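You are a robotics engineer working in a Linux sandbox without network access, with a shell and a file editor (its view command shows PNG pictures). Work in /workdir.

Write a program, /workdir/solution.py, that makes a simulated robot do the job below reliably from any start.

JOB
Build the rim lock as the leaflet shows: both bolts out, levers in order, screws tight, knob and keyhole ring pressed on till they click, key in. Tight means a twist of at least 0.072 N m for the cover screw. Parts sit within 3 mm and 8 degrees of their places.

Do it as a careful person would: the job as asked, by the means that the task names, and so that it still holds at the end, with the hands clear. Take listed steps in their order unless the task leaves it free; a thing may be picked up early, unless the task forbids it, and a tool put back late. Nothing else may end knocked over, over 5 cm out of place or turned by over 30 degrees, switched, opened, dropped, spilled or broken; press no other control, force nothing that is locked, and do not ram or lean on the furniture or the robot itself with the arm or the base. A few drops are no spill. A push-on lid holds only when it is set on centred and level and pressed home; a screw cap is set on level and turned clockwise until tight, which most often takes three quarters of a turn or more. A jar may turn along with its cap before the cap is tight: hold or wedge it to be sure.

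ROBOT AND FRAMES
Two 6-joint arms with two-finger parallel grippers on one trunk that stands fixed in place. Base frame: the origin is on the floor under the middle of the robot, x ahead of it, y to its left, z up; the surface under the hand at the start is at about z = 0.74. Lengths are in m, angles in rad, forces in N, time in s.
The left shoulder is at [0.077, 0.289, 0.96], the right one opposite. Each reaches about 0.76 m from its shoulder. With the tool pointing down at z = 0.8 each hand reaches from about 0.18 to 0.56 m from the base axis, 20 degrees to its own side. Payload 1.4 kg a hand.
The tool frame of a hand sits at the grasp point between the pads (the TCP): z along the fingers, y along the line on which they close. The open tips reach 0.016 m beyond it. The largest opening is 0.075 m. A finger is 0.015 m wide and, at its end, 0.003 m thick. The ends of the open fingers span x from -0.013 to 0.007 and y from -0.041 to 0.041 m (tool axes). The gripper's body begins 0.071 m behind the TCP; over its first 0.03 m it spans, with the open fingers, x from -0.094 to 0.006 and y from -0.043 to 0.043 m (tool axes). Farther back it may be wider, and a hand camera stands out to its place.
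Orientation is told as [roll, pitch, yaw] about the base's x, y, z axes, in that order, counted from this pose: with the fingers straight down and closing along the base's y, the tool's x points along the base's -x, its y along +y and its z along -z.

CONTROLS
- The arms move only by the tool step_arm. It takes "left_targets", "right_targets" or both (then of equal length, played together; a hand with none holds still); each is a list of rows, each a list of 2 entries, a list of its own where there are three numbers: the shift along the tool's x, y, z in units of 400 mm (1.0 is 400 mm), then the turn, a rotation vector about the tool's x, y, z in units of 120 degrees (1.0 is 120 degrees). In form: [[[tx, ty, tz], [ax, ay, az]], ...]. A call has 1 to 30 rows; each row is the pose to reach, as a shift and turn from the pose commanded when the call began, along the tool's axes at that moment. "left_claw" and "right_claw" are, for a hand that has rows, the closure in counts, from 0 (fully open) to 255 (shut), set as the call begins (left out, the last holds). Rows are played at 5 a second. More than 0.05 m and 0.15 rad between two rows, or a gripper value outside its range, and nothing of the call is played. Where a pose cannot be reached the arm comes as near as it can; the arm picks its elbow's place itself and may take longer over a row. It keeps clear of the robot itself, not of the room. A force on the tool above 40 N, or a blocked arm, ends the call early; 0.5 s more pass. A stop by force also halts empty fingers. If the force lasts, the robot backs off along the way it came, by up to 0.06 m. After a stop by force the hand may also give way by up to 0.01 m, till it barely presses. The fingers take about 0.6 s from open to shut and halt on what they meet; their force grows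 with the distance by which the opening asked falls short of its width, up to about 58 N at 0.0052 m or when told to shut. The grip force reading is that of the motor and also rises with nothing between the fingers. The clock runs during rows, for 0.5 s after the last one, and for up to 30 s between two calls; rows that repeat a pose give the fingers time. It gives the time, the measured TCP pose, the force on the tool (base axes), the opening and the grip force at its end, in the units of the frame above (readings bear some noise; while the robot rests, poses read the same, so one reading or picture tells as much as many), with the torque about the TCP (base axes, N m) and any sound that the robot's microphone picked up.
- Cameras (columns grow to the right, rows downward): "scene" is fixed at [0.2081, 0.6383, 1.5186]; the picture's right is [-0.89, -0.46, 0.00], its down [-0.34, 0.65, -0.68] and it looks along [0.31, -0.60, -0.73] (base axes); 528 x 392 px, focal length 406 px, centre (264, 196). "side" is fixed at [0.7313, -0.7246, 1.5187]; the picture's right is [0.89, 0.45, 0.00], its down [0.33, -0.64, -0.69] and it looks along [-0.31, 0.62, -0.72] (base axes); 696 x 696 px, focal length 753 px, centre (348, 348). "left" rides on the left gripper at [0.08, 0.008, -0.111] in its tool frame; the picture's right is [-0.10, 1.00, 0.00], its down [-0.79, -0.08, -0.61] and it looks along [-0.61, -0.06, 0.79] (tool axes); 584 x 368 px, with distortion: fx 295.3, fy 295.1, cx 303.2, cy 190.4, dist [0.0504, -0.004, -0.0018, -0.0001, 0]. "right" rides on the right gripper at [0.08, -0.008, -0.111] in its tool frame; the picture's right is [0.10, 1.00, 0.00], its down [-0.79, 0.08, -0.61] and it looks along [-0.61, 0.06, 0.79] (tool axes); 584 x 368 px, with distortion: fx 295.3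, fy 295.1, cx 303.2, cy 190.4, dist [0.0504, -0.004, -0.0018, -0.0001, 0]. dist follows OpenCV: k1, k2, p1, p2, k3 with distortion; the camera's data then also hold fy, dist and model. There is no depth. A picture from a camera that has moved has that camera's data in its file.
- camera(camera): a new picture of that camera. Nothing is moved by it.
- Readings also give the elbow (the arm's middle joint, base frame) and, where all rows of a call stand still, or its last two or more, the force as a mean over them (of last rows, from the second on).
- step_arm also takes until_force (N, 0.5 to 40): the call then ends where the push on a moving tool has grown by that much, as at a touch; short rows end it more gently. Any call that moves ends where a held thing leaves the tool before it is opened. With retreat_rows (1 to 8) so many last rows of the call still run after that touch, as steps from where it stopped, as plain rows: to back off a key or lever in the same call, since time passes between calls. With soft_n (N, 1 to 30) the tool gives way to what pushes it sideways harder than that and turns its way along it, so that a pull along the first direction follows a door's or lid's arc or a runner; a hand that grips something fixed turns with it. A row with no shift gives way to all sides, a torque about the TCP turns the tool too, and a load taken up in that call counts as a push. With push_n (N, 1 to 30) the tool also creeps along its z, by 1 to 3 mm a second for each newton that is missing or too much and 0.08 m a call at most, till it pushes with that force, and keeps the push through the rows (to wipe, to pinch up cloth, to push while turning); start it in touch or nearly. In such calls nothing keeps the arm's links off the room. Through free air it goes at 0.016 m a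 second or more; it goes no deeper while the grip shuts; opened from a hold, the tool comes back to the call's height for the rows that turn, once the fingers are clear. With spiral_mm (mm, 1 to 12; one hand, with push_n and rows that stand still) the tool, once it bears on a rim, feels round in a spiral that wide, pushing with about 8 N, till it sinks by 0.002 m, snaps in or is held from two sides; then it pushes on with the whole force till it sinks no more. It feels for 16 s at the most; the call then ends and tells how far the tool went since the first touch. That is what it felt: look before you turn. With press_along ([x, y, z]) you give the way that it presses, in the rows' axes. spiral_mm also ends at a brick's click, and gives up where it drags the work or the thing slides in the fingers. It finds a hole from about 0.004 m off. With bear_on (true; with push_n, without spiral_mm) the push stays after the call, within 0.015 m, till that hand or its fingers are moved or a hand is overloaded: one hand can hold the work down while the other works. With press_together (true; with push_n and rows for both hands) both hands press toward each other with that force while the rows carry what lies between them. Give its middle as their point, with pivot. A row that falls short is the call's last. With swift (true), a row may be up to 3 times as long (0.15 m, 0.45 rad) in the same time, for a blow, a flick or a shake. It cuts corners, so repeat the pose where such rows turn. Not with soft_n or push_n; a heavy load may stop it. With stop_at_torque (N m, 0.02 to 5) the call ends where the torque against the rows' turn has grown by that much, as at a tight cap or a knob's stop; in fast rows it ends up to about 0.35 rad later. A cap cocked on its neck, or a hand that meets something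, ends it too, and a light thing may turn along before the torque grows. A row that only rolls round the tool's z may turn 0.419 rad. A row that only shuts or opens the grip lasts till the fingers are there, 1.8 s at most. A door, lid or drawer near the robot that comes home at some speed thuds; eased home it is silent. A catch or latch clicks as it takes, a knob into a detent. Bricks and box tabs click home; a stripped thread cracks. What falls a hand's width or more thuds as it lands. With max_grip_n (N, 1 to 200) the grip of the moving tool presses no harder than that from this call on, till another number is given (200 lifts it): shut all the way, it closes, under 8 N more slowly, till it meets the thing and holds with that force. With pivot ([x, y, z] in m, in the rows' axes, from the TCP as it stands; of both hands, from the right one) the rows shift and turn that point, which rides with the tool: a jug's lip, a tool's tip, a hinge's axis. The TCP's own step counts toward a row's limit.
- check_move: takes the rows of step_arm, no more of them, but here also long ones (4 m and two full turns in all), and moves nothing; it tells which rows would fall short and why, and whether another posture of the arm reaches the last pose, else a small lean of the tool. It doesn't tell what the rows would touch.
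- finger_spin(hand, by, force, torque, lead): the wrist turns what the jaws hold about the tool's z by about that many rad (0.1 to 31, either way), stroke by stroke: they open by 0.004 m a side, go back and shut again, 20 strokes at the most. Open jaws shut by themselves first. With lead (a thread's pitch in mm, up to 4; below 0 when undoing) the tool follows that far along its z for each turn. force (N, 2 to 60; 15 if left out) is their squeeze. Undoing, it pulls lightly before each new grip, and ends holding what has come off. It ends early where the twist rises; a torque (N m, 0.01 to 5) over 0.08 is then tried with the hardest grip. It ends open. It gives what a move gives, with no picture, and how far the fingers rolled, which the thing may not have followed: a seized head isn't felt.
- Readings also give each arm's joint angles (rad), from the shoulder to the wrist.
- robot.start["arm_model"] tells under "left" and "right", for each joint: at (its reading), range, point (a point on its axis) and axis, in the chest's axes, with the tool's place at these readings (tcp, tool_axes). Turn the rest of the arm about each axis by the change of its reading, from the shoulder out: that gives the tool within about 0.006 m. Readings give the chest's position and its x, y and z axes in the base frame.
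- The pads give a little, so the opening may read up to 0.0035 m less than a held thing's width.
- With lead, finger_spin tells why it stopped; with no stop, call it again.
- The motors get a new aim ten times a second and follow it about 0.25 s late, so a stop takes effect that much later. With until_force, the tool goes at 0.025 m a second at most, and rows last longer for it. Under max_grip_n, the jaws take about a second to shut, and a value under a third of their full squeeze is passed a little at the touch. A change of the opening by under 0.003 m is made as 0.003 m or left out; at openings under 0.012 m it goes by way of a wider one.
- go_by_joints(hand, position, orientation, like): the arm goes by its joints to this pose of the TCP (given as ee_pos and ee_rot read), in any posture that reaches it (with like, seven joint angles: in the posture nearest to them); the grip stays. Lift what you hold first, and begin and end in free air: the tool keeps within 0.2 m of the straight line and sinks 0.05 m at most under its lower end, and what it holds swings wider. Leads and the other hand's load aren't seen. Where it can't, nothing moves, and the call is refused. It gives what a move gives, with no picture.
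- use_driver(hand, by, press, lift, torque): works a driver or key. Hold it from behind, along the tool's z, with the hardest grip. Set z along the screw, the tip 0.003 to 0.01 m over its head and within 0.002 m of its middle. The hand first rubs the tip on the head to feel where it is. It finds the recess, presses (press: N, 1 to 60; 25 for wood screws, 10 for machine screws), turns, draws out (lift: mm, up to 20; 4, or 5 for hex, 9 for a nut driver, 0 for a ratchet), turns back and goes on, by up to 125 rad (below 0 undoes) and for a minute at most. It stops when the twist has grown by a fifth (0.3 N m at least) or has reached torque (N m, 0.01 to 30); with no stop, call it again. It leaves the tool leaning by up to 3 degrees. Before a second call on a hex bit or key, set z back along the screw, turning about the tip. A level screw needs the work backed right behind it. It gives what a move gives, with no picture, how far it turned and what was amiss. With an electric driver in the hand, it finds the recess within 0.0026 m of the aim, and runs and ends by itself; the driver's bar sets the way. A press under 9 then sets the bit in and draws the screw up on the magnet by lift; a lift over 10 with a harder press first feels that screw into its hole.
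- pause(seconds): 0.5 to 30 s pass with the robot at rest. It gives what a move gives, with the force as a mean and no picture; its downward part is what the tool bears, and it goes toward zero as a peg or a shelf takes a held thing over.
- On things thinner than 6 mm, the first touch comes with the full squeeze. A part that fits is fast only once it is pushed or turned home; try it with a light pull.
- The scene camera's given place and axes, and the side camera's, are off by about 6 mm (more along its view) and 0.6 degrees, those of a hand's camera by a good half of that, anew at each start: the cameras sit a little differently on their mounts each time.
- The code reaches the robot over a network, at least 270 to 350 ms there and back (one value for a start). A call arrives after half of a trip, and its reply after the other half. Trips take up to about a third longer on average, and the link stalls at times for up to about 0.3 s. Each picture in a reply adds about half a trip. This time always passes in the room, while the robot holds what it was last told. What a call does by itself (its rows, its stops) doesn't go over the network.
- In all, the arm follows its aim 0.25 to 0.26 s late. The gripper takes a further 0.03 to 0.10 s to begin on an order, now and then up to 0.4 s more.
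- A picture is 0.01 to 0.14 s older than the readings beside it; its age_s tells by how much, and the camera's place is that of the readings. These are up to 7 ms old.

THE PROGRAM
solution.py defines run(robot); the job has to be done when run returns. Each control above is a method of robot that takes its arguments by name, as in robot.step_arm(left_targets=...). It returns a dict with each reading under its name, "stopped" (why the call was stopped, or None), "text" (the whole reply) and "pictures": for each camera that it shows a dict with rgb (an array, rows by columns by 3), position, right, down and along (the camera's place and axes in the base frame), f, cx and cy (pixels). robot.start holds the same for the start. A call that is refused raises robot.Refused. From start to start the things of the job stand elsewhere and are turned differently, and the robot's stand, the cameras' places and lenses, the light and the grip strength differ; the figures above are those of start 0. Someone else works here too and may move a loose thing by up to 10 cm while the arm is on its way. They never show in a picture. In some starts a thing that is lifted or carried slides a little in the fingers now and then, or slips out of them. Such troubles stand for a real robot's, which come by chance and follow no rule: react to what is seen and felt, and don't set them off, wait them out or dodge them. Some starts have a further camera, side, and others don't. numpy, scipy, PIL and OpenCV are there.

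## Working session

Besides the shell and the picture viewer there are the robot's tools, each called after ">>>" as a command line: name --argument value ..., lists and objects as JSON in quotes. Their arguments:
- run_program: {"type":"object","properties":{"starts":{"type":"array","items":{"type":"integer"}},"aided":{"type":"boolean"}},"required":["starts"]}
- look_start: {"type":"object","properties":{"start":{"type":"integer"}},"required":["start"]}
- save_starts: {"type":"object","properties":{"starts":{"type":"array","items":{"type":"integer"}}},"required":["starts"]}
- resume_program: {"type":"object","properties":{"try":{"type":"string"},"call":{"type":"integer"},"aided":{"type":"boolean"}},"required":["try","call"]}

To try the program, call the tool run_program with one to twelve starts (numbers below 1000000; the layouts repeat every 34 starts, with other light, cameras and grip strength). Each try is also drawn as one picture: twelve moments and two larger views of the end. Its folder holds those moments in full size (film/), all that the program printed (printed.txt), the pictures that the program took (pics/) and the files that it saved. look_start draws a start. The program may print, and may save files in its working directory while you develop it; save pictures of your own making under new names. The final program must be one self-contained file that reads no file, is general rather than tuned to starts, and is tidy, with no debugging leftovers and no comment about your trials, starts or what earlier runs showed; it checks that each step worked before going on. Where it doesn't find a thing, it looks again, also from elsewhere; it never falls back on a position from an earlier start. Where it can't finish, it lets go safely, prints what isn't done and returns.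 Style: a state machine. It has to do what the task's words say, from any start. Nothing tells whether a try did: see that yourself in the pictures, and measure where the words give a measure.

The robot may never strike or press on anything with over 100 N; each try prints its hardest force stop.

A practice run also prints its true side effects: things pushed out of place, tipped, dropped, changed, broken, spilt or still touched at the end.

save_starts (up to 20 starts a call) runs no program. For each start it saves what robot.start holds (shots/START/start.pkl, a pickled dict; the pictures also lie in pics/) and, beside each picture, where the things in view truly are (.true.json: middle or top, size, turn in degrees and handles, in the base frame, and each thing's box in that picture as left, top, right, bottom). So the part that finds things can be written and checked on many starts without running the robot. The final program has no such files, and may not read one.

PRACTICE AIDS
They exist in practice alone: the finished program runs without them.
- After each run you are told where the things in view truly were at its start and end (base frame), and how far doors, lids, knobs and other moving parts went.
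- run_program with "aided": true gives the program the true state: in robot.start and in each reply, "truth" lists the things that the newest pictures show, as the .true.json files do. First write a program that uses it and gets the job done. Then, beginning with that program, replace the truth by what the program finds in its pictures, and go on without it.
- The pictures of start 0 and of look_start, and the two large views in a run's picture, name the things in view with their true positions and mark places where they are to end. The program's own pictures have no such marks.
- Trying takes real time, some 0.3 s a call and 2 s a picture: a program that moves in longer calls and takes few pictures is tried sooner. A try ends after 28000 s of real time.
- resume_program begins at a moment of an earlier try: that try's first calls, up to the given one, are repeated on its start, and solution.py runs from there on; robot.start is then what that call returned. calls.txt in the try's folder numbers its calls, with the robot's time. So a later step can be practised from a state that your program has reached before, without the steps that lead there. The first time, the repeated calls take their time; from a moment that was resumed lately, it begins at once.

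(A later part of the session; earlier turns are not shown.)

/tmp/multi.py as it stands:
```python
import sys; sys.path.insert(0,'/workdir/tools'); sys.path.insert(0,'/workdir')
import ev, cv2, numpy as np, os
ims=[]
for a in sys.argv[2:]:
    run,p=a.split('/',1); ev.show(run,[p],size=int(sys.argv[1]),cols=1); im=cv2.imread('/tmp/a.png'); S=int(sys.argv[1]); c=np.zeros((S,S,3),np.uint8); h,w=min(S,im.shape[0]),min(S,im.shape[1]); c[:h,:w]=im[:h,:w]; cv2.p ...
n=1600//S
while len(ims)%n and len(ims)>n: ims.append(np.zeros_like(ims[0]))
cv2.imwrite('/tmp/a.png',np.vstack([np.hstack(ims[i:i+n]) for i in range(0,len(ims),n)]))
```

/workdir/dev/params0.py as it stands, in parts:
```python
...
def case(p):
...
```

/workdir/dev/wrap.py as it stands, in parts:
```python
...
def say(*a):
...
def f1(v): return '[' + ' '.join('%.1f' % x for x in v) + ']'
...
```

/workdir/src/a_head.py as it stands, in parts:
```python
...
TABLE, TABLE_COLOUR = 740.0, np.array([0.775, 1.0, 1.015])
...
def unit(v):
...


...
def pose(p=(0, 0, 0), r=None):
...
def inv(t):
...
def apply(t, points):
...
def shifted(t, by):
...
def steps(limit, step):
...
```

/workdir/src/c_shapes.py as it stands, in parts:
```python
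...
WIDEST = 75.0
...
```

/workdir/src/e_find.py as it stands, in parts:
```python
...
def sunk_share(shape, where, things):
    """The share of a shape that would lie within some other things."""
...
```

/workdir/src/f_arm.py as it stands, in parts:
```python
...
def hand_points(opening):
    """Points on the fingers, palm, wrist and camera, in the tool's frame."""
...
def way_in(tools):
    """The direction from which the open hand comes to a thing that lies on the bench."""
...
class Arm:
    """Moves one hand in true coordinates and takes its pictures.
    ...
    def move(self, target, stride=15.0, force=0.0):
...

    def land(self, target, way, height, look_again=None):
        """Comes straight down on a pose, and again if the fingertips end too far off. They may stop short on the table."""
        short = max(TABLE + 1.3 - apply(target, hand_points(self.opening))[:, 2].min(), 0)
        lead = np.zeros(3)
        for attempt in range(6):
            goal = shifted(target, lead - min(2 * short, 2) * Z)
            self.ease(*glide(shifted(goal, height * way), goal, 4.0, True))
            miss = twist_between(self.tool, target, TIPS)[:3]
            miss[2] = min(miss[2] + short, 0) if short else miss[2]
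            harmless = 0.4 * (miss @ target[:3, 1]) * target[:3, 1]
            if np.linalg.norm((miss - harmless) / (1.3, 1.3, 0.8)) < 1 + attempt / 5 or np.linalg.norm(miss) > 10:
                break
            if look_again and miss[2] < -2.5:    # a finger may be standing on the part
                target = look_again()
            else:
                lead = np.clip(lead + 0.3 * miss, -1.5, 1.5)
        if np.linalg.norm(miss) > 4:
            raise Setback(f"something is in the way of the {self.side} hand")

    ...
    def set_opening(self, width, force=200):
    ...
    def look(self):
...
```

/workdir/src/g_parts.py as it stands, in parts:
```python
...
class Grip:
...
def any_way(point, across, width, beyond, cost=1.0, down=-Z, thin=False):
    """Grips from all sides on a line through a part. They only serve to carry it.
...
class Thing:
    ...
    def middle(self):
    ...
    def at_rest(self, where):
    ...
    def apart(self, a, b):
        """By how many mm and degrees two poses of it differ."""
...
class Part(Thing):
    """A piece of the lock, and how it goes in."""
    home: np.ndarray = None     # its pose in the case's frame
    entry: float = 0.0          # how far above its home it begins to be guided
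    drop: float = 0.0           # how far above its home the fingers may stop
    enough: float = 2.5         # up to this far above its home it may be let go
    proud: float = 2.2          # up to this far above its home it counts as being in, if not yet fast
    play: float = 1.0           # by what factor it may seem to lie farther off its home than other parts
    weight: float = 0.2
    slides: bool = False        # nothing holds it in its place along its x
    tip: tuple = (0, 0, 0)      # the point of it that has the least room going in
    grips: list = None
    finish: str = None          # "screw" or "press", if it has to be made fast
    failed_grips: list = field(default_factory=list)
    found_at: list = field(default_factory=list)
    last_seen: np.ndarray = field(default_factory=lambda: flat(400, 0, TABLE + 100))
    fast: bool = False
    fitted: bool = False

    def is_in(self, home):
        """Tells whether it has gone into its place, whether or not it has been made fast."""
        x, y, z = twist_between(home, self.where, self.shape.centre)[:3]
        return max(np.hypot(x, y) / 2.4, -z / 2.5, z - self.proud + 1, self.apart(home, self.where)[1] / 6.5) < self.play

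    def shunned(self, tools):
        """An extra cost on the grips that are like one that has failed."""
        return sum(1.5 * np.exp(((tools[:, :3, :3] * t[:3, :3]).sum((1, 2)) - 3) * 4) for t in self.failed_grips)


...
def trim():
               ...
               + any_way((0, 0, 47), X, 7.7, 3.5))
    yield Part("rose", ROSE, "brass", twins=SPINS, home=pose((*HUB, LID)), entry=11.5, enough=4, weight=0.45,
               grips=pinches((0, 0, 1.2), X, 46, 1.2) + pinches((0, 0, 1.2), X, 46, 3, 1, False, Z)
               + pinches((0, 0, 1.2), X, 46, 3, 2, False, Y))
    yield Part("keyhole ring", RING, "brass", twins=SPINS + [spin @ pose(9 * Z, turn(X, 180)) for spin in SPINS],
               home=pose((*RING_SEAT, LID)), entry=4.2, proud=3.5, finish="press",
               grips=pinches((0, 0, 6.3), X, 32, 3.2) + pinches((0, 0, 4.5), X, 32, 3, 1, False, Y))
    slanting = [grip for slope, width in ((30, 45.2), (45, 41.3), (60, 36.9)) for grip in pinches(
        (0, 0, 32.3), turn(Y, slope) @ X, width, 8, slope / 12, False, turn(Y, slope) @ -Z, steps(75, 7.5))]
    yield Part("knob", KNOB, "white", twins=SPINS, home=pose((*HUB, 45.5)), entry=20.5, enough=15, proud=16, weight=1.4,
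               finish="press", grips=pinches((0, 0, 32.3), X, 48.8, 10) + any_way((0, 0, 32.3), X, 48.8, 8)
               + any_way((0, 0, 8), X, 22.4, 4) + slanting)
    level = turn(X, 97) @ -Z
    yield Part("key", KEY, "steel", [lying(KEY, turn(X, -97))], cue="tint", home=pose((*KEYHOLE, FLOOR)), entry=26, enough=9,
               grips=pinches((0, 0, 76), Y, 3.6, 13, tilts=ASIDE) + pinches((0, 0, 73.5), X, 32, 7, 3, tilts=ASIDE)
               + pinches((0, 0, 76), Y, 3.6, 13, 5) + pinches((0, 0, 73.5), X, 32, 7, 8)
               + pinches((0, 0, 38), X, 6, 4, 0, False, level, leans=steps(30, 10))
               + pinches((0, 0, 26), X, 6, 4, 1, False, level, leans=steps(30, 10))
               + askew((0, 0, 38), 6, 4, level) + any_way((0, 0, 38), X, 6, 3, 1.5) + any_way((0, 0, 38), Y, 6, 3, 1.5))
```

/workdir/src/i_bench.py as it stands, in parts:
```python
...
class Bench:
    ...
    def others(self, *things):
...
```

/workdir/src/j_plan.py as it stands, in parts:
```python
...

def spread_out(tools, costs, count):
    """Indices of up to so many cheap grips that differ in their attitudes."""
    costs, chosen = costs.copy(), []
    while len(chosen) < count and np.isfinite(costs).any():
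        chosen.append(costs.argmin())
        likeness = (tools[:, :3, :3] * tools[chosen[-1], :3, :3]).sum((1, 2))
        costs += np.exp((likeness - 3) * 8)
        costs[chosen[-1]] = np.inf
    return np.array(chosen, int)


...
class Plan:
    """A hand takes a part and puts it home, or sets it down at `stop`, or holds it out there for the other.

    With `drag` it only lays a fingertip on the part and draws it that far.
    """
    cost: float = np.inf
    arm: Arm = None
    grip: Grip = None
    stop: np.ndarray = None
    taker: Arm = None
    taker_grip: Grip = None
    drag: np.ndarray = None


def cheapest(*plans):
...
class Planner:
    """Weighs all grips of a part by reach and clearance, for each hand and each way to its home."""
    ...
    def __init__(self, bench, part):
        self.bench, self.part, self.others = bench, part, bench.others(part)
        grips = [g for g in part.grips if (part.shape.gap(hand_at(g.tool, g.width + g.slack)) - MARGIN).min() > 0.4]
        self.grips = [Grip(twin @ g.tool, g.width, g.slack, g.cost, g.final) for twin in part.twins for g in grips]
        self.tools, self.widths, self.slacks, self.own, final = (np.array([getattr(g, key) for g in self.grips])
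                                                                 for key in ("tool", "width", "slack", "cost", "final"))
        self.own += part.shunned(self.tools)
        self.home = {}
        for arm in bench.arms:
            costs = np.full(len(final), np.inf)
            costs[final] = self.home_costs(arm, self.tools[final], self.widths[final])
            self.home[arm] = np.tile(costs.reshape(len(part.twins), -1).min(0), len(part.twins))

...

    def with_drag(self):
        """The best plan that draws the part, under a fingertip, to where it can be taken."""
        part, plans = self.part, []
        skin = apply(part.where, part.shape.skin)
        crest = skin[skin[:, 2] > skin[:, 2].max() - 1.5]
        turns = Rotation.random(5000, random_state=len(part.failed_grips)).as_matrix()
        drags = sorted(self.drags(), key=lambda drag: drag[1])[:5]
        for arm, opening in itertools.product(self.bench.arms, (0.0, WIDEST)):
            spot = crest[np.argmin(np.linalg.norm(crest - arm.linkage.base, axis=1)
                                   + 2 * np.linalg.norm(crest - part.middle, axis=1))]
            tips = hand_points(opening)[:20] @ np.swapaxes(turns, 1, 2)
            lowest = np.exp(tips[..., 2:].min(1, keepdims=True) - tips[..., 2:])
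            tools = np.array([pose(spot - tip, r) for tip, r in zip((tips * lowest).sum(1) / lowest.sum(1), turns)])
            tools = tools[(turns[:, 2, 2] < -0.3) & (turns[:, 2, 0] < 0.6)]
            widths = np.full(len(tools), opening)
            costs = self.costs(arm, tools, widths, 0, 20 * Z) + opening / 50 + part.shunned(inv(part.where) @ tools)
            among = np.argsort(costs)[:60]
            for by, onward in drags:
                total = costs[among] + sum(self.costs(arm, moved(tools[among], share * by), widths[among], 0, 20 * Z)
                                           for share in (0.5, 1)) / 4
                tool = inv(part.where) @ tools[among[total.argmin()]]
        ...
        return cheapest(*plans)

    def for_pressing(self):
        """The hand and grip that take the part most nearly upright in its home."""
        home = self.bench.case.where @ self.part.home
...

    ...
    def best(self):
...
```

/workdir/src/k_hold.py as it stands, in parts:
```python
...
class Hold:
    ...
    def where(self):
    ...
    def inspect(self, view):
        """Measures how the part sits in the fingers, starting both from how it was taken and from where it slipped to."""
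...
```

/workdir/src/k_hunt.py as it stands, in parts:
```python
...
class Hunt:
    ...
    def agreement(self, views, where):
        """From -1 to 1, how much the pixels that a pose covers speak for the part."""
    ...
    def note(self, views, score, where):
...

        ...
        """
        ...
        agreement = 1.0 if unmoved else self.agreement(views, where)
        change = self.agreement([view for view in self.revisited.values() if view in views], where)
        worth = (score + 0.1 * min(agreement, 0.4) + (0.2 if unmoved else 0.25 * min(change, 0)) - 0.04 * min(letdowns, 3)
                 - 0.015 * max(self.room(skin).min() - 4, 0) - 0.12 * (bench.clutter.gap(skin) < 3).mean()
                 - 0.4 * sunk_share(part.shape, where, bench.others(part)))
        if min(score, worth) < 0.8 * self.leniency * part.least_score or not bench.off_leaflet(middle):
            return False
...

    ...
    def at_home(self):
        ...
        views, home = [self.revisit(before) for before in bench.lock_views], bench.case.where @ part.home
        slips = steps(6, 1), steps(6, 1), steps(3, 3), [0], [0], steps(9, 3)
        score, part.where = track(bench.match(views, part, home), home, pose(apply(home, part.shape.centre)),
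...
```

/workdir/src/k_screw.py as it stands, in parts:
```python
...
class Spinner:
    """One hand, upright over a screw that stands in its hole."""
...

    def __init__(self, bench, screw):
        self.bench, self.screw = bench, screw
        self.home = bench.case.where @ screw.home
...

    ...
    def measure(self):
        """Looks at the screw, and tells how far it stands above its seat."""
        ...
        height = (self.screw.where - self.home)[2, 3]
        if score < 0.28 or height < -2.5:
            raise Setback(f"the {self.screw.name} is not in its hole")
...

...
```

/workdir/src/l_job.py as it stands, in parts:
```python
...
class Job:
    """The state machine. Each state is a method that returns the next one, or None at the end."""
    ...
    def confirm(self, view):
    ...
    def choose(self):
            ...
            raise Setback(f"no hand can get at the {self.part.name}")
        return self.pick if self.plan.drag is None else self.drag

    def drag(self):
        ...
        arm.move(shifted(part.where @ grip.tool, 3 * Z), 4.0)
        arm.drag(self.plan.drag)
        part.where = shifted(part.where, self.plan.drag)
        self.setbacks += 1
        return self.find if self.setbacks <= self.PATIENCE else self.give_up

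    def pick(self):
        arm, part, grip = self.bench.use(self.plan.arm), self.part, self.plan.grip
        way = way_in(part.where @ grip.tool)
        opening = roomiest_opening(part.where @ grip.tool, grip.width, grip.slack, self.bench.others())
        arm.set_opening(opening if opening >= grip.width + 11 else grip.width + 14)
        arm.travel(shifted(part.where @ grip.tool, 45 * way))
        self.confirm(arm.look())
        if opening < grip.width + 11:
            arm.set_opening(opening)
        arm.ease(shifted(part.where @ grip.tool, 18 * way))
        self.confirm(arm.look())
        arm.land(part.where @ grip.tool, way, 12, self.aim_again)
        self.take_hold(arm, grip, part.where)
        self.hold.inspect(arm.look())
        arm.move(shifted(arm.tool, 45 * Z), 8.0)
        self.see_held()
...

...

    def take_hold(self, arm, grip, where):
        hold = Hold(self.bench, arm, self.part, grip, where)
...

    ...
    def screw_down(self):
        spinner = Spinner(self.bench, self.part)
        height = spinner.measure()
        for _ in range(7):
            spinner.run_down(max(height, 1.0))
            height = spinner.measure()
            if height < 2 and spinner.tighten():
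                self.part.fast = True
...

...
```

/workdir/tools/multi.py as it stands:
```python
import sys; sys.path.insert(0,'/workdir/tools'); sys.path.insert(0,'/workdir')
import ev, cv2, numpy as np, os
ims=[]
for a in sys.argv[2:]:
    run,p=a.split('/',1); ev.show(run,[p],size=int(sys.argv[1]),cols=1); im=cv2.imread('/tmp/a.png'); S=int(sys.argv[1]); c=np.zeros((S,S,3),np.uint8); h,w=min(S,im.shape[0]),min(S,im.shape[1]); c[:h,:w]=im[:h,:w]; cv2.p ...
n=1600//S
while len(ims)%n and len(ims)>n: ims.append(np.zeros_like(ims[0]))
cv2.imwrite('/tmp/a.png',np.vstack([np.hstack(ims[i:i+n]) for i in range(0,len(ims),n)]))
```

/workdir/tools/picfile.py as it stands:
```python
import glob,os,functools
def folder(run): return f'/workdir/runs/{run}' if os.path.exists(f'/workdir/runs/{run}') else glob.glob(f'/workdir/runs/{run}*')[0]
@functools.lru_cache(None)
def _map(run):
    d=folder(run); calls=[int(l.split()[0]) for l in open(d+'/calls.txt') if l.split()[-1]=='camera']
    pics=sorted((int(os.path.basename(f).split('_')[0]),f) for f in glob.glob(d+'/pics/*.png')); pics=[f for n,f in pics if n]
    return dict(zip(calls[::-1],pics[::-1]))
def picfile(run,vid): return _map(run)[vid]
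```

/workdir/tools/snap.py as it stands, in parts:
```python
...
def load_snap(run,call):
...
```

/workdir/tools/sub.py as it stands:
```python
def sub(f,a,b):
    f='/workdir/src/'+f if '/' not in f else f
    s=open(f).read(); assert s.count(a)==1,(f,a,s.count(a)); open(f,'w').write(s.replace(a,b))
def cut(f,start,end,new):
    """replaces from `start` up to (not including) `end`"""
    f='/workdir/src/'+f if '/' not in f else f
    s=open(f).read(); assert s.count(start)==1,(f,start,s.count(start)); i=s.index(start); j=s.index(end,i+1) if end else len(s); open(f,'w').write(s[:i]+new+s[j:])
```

```bash
cd /workdir && export OMP_NUM_THREADS=1; sed -n 1,60p tools/ev.py | cut -c1-260 | tail -32; rm -f /tmp/a.png; timeout 200 python3 tools/multi.py 400 054_start153/493:SPRING 054_start153/504:SPRING 054_start153/507:SPRING 054_start153/523:all 054_start153/526:all 054_start153/711:all 054_start153/714:all 054_start153/824:all
```

```text
        except Exception: break
        if e[0]=='view': V[e[1]['vid']]=Lazy(e[1],run)
        elif e[0]=='fit':
            _,kind,ids,sh,others,guess,found,score,call=e; G=globals(); o=R(); o.kind,o.views,o.name,o.shape,o.guess,o.found,o.score,o.call=kind,[V[i] for i in ids],sh,G.get(sh),guess,found,score,call
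            o.others=[(G[s],w) for s,w in others if s]; F.append(o)
        elif more is not None: more.append((e,dict(V)))
    return V,F
class R: pass
def show(run,picks,size=520,cols=3,guess=False):
    """picks: list of 'vid' or 'vid:SHAPE' (crop round that shape); all fits of the view are drawn"""
    V,F=events(run); ims=[]; labels=[]
    for p in picks:
        vid,*rest=str(p).split(':'); v=V[int(vid)]; fs=[f for f in F if v.vid in [u.vid for u in f.views]]
        items=[(f.shape,f.guess if guess else f.found) for f in fs]; box=None; pad=12
        if rest and rest[0]=='all': box=[(0,0),(583,367)]
        elif rest and rest[0][0].isdigit(): b=list(map(int,rest[0].split(','))); box=[b[:2],b[2:]]; pad=0
        elif rest:
            f=next(f for f in fs if f.name==rest[0]); box=v.project(apply(f.found,f.shape.skin)); box=np.clip(box,0,[583,367]); pad=22
        U=[(w:=next(u for u in f.views if u.vid==v.vid)).project(apply(T,w.visible_edges(f.shape,T,f.others)[0])) for f,(S,T) in zip(fs,items)]
        B=np.vstack(U) if box is None else np.array(box); 
        if not len(B): B=np.array([(0,0),(583,367)])
        a=np.clip(B.min(0)-pad,0,[570,355]).astype(int); b=np.maximum(B.max(0)+pad,a+10).astype(int)
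        im=v.rgb[a[1]:b[1],a[0]:b[0]]; im=(255*np.clip(im/max(np.percentile(im,97),1),0,1)**.7).astype(np.uint8); z=size/max(im.shape[:2])
        im=cv2.resize(im,None,fx=z,fy=z,interpolation=cv2.INTER_CUBIC)
        for A,c in zip(U,[(255,0,0),(0,255,0),(0,255,255),(255,0,255),(255,255,0)]*3):
            for u in ((A-a+.5)*z-.5).round().astype(int):
                if 0<=u[0]<im.shape[1] and 0<=u[1]<im.shape[0]: im[u[1],u[0]]=c
        ims.append(im); labels.append('v%s '%vid+' '.join('%s %.2f'%(f.name[:5],f.score) for f in fs))
    mont(ims,cols,labels=labels)
if __name__=='__main__':
    a=sys.argv[2:]; kw={k:int(v) for k,v in (x.split('=') for x in a if '=' in x)}
    show(sys.argv[1],[x for x in a if '=' not in x],**kw)
```

View /tmp/a.png

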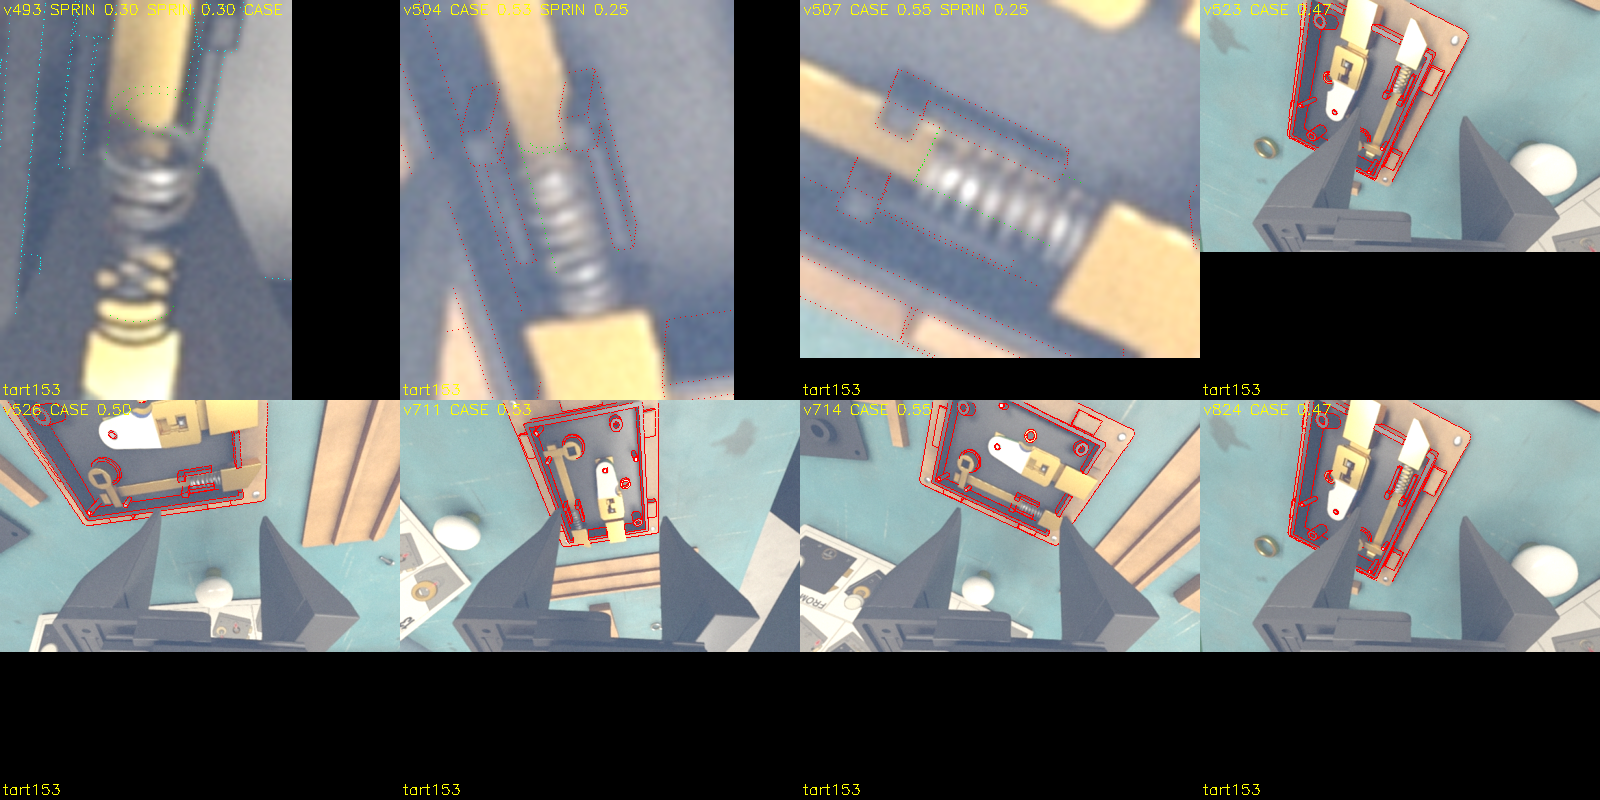

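```bash
cd /workdir && export OMP_NUM_THREADS=1; rm -f /tmp/a.png; timeout 200 python3 tools/multi.py 400 054_start157/1066:all 054_start157/1069:all 054_start157/1069:KNOB 054_start157/1087:all 054_start157/1094:all 054_start157/1115:all 054_start157/1158:all 054_start157/1090:all; grep -n "^KNOB" -A3 src/c_shapes.py; sed -n 1,8p src/f_arm.py; grep -n "^FINGER" -A4 src/c_shapes.py; awk '/== choose knob/{f=1} f' runs/054_start157/log.txt | grep "plan\|-> True" | sed 's/fits.*-> True//' | cut -c1-150; awk '/== choose knob/{f=1} f' runs/051_start1041/log.txt | grep "plan\|SETB\|landed\|opening left 0" | head
```

```text
# ---------------------------------------------------------------- one arm

TIPS = 16 * Z


def hand_points(opening):
    """Points on the fingers, palm, wrist and camera, in the tool's frame."""
12:FINGER = np.array([(16, -5.2, 5.7, 0, 2.7), (-11.4, -29.6, 6.1, 0, 7.3), (-50, -63.5, 6.8, 3, 22.8),
13-                   (-65, -63.5, 8, 3, 24)])
14-
15-
16-def case_shape():
--
87:FINGERS = {side: finger_shape(side) for side in (1, -1)}
88-PALM = Shape(box(-94, 9, -46, 46, -100, -50))
1059 2847.4    plan left cost 12.5 width 41.3 at [754.6 57.2 764.2] tilt 65° relay to [275.0 -314.4 740.0]
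1090 2928.4     [('0.62', '[767.7 40.0 759.2]', [-0.85, -0.22, 0.47])]
1090 2928.4    plan left cost 21.5 width 0.0 at [767.7 40.0 759.2] tilt 67° drag [-47.6 27.5 0.0]
1111 2983.6     [('0.58', '[763.9 39.4 759.5]', [-0.05, 0.88, 0.48])]
1111 2983.6    plan left cost 53.5 width 0.0 at [763.9 39.4 759.5] tilt 67° drag [-55.0 0.0 0.0]
1132 3039.7     [('0.54', '[761.5 36.9 759.2]', [-0.8, -0.39, 0.45])]
1132 3039.7    plan left cost 24.3 width 0.0 at [761.5 36.9 759.2] tilt 59° drag [-77.9 45.0 0.0]
1154 3099.6     [('0.50', '[761.0 36.5 759.4]', [-0.88, -0.15, 0.45])]
1154 3099.6    plan left cost 26.4 width 0.0 at [761.0 36.5 759.4] tilt 65° drag [-77.9 45.0 0.0]
1175 3155.3     [('0.49', '[760.3 37.1 759.9]', [0.36, 0.82, 0.44])]
1175 3155.3    plan left cost 29.9 width 0.0 at [760.3 37.1 759.9] tilt 65° drag [-77.9 45.0 0.0]
1198 3219.6     [('0.50', '[760.3 36.5 759.7]', [-0.86, -0.26, 0.44])]
1198 3219.6    plan left cost 30.4 width 0.0 at [760.3 36.5 759.7] tilt 65° drag [-77.9 45.0 0.0]
1219 3274.7     [('0.50', '[759.9 37.1 760.1]', [-0.75, -0.49, 0.44])]
1219 3274.7    plan left cost 32.0 width 0.0 at [759.9 37.1 760.1] tilt 65° drag [-55.0 0.0 0.0]
1242 3339.6     [('0.36', '[747.8 31.3 760.5]', [0.44, -0.85, 0.3])]
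1242 3339.6    plan left cost 33.3 width 0.0 at [747.8 31.3 760.5] tilt 59° drag [-47.6 27.5 0.0]
1266 3410.7     [('0.37', '[748.2 31.2 760.4]', [-0.81, -0.49, 0.31])]
1266 3410.7    plan left cost 35.7 width 0.0 at [748.2 31.2 760.4] tilt 62° drag [-55.0 0.0 0.0]
1292 3486.6     [('0.37', '[748.2 30.9 760.3]', [-0.94, -0.08, 0.32])]
1292 3486.6    plan left cost 37.6 width 0.0 at [748.2 30.9 760.3] tilt 65° drag [-47.6 27.5 0.0]
1315 3552.9     [('0.46', '[752.2 32.8 759.0]', [-0.77, 0.47, 0.44])]
1315 3552.9    plan left cost 40.1 width 0.0 at [752.2 32.8 759.0] tilt 59° drag [-47.6 27.5 0.0]
1338 3617.6     [('0.36', '[747.8 30.7 760.4]', [-0.87, 0.38, 0.31])]
1338 3617.6    plan left cost 41.9 width 0.0 at [747.8 30.7 760.4] tilt 59° drag [-77.9 45.0 0.0]
```

View /tmp/a.png

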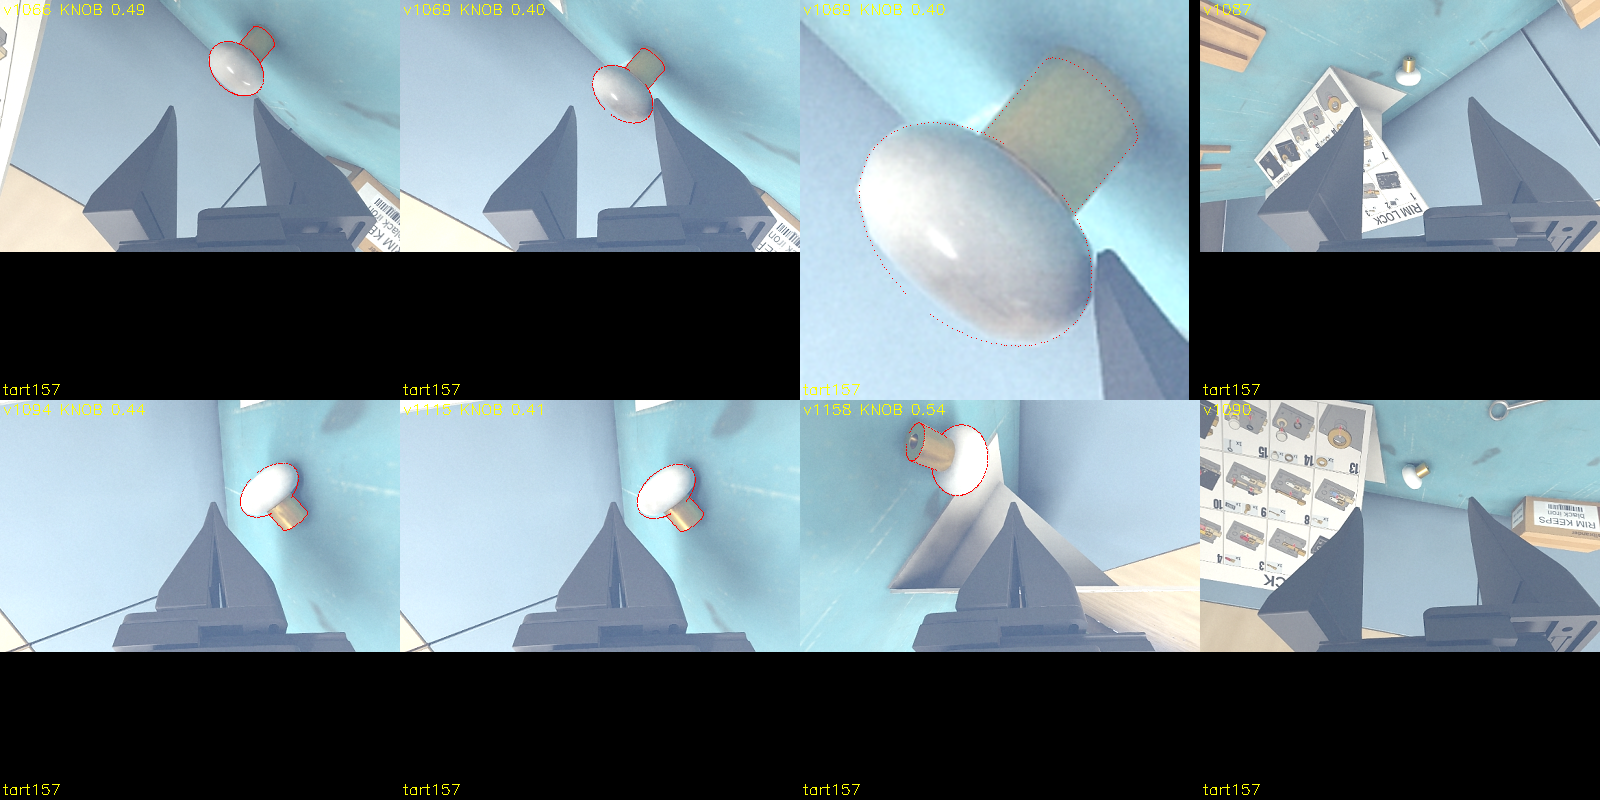

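```bash
cd /workdir && export OMP_NUM_THREADS=1 && cp -r src bak/src_054 && python3 - <<'E'
import sys; sys.path.insert(0,'tools')
from sub import *
# --- feeling for the table
sub('src/f_arm.py','''        short = max(TABLE + 1.3 - apply(target, hand_points(self.opening))[:, 2].min(), 0)
''','''        short = max(1.3 - self.height(target), 0)
''')
sub('src/f_arm.py','''    def land(self, target, way''','''    def height(self, tool):
        """How far the lower fingertip is above the table."""
        return apply(tool, hand_points(self.opening))[:, 2].min() - TABLE

    def feel_table(self):
        """Lowers the fingertips till they bear on the table, and tells by how much that is higher than it should be."""
        self.move(shifted(self.tool, Z * (-3 - self.height(self.tool))), 1.0, 0.4)
        return min(self.height(self.tool), 2.0)

    def land(self, target, way''')
sub('src/l_job.py','''        way = way_in(part.where @ grip.tool)
        opening =''','''        way, expected = way_in(part.where @ grip.tool), part.middle
        opening =''')
sub('src/l_job.py','''        self.take_hold(arm, grip, part.where)
        self.hold.inspect(arm.look())
''','''        if self.plan.drag is not None:
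            return self.tow
        sight = unit(part.middle - (arm.tool @ arm.mount)[:3, 3])
        if arm.height(arm.tool) < 4.5 and not part.tumbled and (sight[2] > -0.42 or part.failed_grips):
            self.aim_from_table(expected, unit(sight * (1, 1, 0)))
        self.take_hold(arm, grip, part.where)
        self.hold.inspect(arm.look())
''')
sub('src/l_job.py','''    def take_hold(self''','''    def aim_from_table(self, expected, ahead):
        """Aims anew with the fingertips on the table, since a low camera takes an error of height for one of distance."""
        arm, part = self.plan.arm, self.part
        rise, view = arm.feel_table() * Z, arm.look()
        view.camera = shifted(view.camera, -rise)
        part.where = shifted(part.where, ahead * (ahead @ (expected - part.middle)))
        self.confirm(view)
        part.where = shifted(part.at_rest(part.where), rise)
        target = part.where @ self.plan.grip.tool
        arm.land(target, way_in(target), 12)

    def take_hold(self''')
# --- towing
sub('src/l_job.py','''        return self.pick if self.plan.drag is None else self.drag
''','''        return self.pick if self.plan.grip.slack else self.drag
''')
sub('src/l_job.py','''        arm.drag(self.plan.drag)
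        part.where = shifted(part.where, self.plan.drag)
        self.setbacks += 1
''','''        arm.drag(self.plan.drag)
        return self.dragged

    def tow(self):
        arm, opening = self.plan.arm, self.plan.arm.opening
        arm.set_opening(0, 6)
        arm.move(shifted(arm.tool, self.plan.drag), 5.0)
        arm.set_opening(opening)
        arm.move(shifted(arm.tool, 35 * way_in(arm.tool)), 8.0)
        return self.dragged

    def dragged(self):
        self.part.where = shifted(self.part.where, self.plan.drag)
        self.setbacks += 1
''')
sub('src/g_parts.py','''    grips: list = None
''','''    grips: list = None
    tows: list = ()             # grips in which it may turn, so that it is only drawn along the bench
''')
sub('src/g_parts.py','''8, slope / 12, False''','''8, slope / 30 - 5, False''')
sub('src/g_parts.py','''any_way((0, 0, 8), X, 22.4, 4) + slanting)''','''any_way((0, 0, 8), X, 22.4, 4), tows=slanting)''')
sub('src/j_plan.py','''    With `drag` it only lays a fingertip on the part and draws it that far.''','''    With `drag` it only draws the part that far along the bench, under a fingertip if the grip has no slack.''')
cut('src/j_plan.py','''    def with_drag(self):''','''    def for_pressing(self):''','''    def touches(self, arm, opening):
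        """Grips that lay a fingertip on the part's crest."""
        part = self.part
        skin = apply(part.where, part.shape.skin)
        crest = skin[skin[:, 2] > skin[:, 2].max() - 1.5]
        spot = crest[np.argmin(np.linalg.norm(crest - arm.linkage.base, axis=1) + 2 * np.linalg.norm(crest - part.middle, axis=1))]
        turns = Rotation.random(5000, random_state=len(part.failed_grips)).as_matrix()
        turns = turns[(turns[:, 2, 2] < -0.3) & (turns[:, 2, 0] < 0.6)]
        tips = hand_points(opening)[:20] @ np.swapaxes(turns, 1, 2)
        lowest = np.exp(tips[..., 2:].min(1, keepdims=True) - tips[..., 2:])
        return [Grip(inv(part.where) @ pose(spot - tip, r), opening, 0, opening / 50, False)
                for tip, r in zip((tips * lowest).sum(1) / lowest.sum(1), turns)]

    def with_drag(self):
        """The best plan that draws the part along the bench to where it can be taken."""
        part, plans = self.part, []
        drags = sorted(self.drags(), key=lambda drag: drag[1])[:5]
        for arm in self.bench.arms:
            grips = self.touches(arm, 0.0) + self.touches(arm, WIDEST) + with_twins(part, part.tows)
            tools, widths, slacks, own, _ = columns(grips)
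            costs = self.costs(arm, part.where @ tools, widths, slacks, 20 * Z) + own + part.shunned(tools)
            among = np.argsort(costs)[:120]
            for by, onward in drags:
                total = costs[among] + sum(self.costs(arm, shifted(part.where, share * by) @ tools[among], widths[among],
                                                      slacks[among], 20 * Z) for share in (0.5, 1)) / 4
                plans.append(Plan(total.min() + onward + self.DRAG + 2 * len(part.found_at), arm,
                                  grips[among[total.argmin()]], drag=by))
        return cheapest(*plans)

''')
cut('src/j_plan.py','''        self.grips = [Grip(twin''','''        self.own += part.shunned''','''        self.grips = with_twins(part, grips)
        self.tools, self.widths, self.slacks, self.own, final = columns(self.grips)
''')
sub('src/j_plan.py','''def spread_out(''','''def with_twins(part, grips):
    return [Grip(twin @ grip.tool, grip.width, grip.slack, grip.cost, grip.final) for twin in part.twins for grip in grips]


def columns(grips):
    return (np.array([getattr(grip, key) for grip in grips]) for key in ("tool", "width", "slack", "cost", "final"))


def spread_out(''')
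# --- checks
sub('src/k_hunt.py','''steps(6, 1), steps(6, 1), steps(3, 3), [0], [0], steps(9, 3)''','''steps(6, 1), steps(6, 1), [0, 3], [0], [0], steps(9, 3)''')
sub('src/k_hunt.py''','''                 - 0.4 * sunk_share(part.shape, where, bench.others(part)))''','''                 - 0.4 * sunk_share(part.shape, where, bench.others(part)) + 0.08 * (homely and agreement > 0.3))''')
sub('src/k_hunt.py''','''        change = self.agreement(''','''        homely = max(np.linalg.norm(middle - self.last) / 3, part.apart(where, bench.case.where @ part.home)[0]) < 5
        change = self.agreement(''')
sub('src/k_screw.py','''    def __init__(self, bench, screw):
        self.bench, self.screw = bench, screw''','''    def __init__(self, bench, screw, leniency):
        self.bench, self.screw, self.leniency = bench, screw, leniency''')
sub('src/k_screw.py','''if score < 0.28 or height < -2.5:''','''if score < 0.27 * self.leniency or height * self.leniency < -3:''')
sub('src/l_job.py','''Spinner(self.bench, self.part)
        height = spinner.measure()
        for _ in range(7):''','''Spinner(self.bench, self.part, self.leniency)
        height = spinner.measure()
        for rounds in range(7):''')
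sub('src/l_job.py','''if height < 2 and spinner''','''if height < 2 + 0.3 * rounds and spinner''')
E
cat > dev/x15.py <<'E'
_sv = Job.survey
def survey(self):
    r = _sv(self); b = self.bench; k = b.named['knob']
    far = k.where is not None and k.middle[0] > 730
    screws = sorted([p for p in b.parts if p.finish == 'screw' and p.where is not None], key=lambda p: -p.middle[0])
    want = k if far else screws[0]
    for p in b.parts: p.fitted = p is not want
    return r
Job.survey = survey
_ft = Arm.feel_table
def feel_table(self):
    t = self.tool; r = _ft(self); say('    FELT from %.1f at %.1f' % (self.height(t), r), f1((self.tool - t)[:3, 3])); return r
Arm.feel_table = feel_table
E
cat > /tmp/t.py <<'E'
import sys; sys.path.insert(0,'/workdir/tools')
from snap import *
import time
for run,call,name in (('054_start157',1059,'knob'),('054_start157',1090,'knob'),('054_start157',1132,'knob'),('053_start1052',200,'spring'),('053_start1048',429,'rose')):
    job=load_snap(run,call); B=job.bench; p=B.named[name]; p.found_at=[]
    t=time.time(); pl=Planner(B,p).best(); print(name,'plan %.1f'%pl.cost,pl.arm and pl.arm.side,pl.drag,pl.stop is not None and pl.stop[:3,3].round(), pl.arm and (pl.grip.width,pl.grip.slack,(p.where@pl.grip.tool)[:3,2:].round(2).T.tolist()), '%.1f s'%(time.time()-t))
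E
timeout 500 python3 /tmp/t.py
```

```text
knob plan 13.8 left [-47.63  27.5    0.  ] False (36.9, 8.0, [[0.86, -0.12, -0.5], [747.27, 54.82, 776.56]]) 2.0 s
knob plan 19.4 left [-77.94  45.     0.  ] False (0.0, 0, [[0.9, -0.19, -0.39], [747.75, 43.24, 792.27]]) 1.9 s
knob plan 19.0 left [-47.63  27.5    0.  ] False (0.0, 0, [[0.84, -0.14, -0.52], [742.72, 35.58, 794.64]]) 1.9 s
spring plan 21.3 left [77.94 45.    0.  ] False (0.0, 0, [[-0.68, -0.34, -0.65], [188.16, 30.77, 763.28]]) 2.4 s
Traceback (most recent call last):
  File "/tmp/t.py", line 5, in <module>
    job=load_snap(run,call); B=job.bench; p=B.named[name]; p.found_at=[]
  File "/workdir/tools/snap.py", line 3, in load_snap
    d=pickle.load(open(f'/workdir/runs/{run}/snap/{call}.pkl','rb')); r=R(); r.start=d['start']; job=Job(r); b=job.bench
                  ~~~~^^^^^^^^^^^^^^^^^^^^^^^^^^^^^^^^^^^^^^^^^^^^^
FileNotFoundError: [Errno 2] No such file or directory: '/workdir/runs/053_start1048/snap/429.pkl'
```

```bash
cd /workdir && ls src tools dev && cat dev/x15.py && wc -l src/*.py && cat tools/mk.py
```

```text
dev:
cases.pkl
kin0.py
leaflets.pkl
params0.py
survey.py
wrap.py
x1.py
x10.py
x11.py
x12.py
x13.py
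x14.py
x15.py
x2.py
x3.py
x4.py
x5.py
x6.py
x7.py
x8.py
x9.py

src:
a_head.py
b_shape.py
c_shapes.py
d_view.py
d_wfit.py
e_find.py
e_kin.py
f_arm.py
g_parts.py
h_calib.py
i_bench.py
j_plan.py
k_hold.py
k_hunt.py
k_screw.py
l_job.py

tools:
athome.py
ba.py
cache.py
calfit.py
cands.py
cands2.py
checks.py
cluttermaps.py
dimfit.py
dry.py
dryall.py
edges.py
edgeshow.py
ev.py
examfeat.py
examined.py
exams.py
feel.py
finder.py
fing.py
fitparts.py
handfit.py
handfit2.py
hunt.py
inhand.py
jumps.py
kinfit.py
landings.py
landjoints.py
lands.py
lands2.py
layouts.py
lib.py
mem.py
mk.py
mont.py
mosaic.py
multi.py
near.py
offline.py
oldclutter.py
ortho.py
partlog.py
picfile.py
picks.py
plans.py
relocate.py
resnap.py
resteel.py
resurvey.py
scores.py
sfm.py
snap.py
stack.py
stats.py
steel.py
story.py
sub.py
surveyed.py
truth.py
_sv = Job.survey
def survey(self):
    r = _sv(self); b = self.bench; k = b.named['knob']
    far = k.where is not None and k.middle[0] > 730
    screws = sorted([p for p in b.parts if p.finish == 'screw' and p.where is not None], key=lambda p: -p.middle[0])
    want = k if far else screws[0]
    for p in b.parts: p.fitted = p is not want
    return r
Job.survey = survey
_ft = Arm.feel_table
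def feel_table(self):
    t = self.tool; r = _ft(self); say('    FELT from %.1f at %.1f' % (self.height(t), r), f1((self.tool - t)[:3, 3])); return r
Arm.feel_table = feel_table
    98 src/a_head.py
   288 src/b_shape.py
    88 src/c_shapes.py
   148 src/d_view.py
    80 src/d_wfit.py
   196 src/e_find.py
    65 src/e_kin.py
   383 src/f_arm.py
   233 src/g_parts.py
    84 src/h_calib.py
   231 src/i_bench.py
   284 src/j_plan.py
   153 src/k_hold.py
   244 src/k_hunt.py
    70 src/k_screw.py
   309 src/l_job.py
  2954 total
#!/usr/bin/env python3
"""mk.py [--resume RUN CALL] [--stop EXPR] [--state NAME] [--extra FILE] [--final]: builds solution.py"""
import argparse,glob,pickle,zlib,base64,cv2,os
from picfile import picfile
p=argparse.ArgumentParser(); p.add_argument('--resume',nargs=2); p.add_argument('--stop',default='False'); p.add_argument('--state'); p.add_argument('--extra'); p.add_argument('--final',action='store_true'); a=p.parse_args()
s=''.join(open(f).read() for f in sorted(glob.glob('/workdir/src/*.py')))
if not a.final:
    s=s.replace('\ndef run(robot):','\ndef final_run(robot):')+open('/workdir/dev/wrap.py').read(); blob=None
    if a.resume:
        run=a.resume[0]; d=pickle.load(open('/workdir/runs/%s/snap/%s.pkl'%tuple(a.resume),'rb'))
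        if d['clutter'] is True: d['clutter']=__import__('oldclutter').upgrade(pickle.load(open(f'/workdir/runs/{run}/clutter.pkl','rb')))
        for recs in d.get('refs',{}).values():
            for r in recs:
                r['origin']=r['origin'] or run
                r['jpg']=cv2.imencode('.jpg',cv2.imread(picfile(r['origin'],r['vid']))[:,:,::-1].copy(),[cv2.IMWRITE_JPEG_QUALITY,95,cv2.IMWRITE_JPEG_SAMPLING_FACTOR,cv2.IMWRITE_JPEG_SAMPLING_FACTOR_444])[1]
        blob=base64.b85encode(zlib.compress(pickle.dumps(d)))
    s+='RESUME = %r\nSTART_STATE = %r\nSTOP = lambda job, state: %s\n'%(blob,a.state,a.stop)
    if a.extra: s+=open(a.extra).read()
compile(s,'solution.py','exec'); open('/workdir/solution.py','w').write(s); print(len(s))
```

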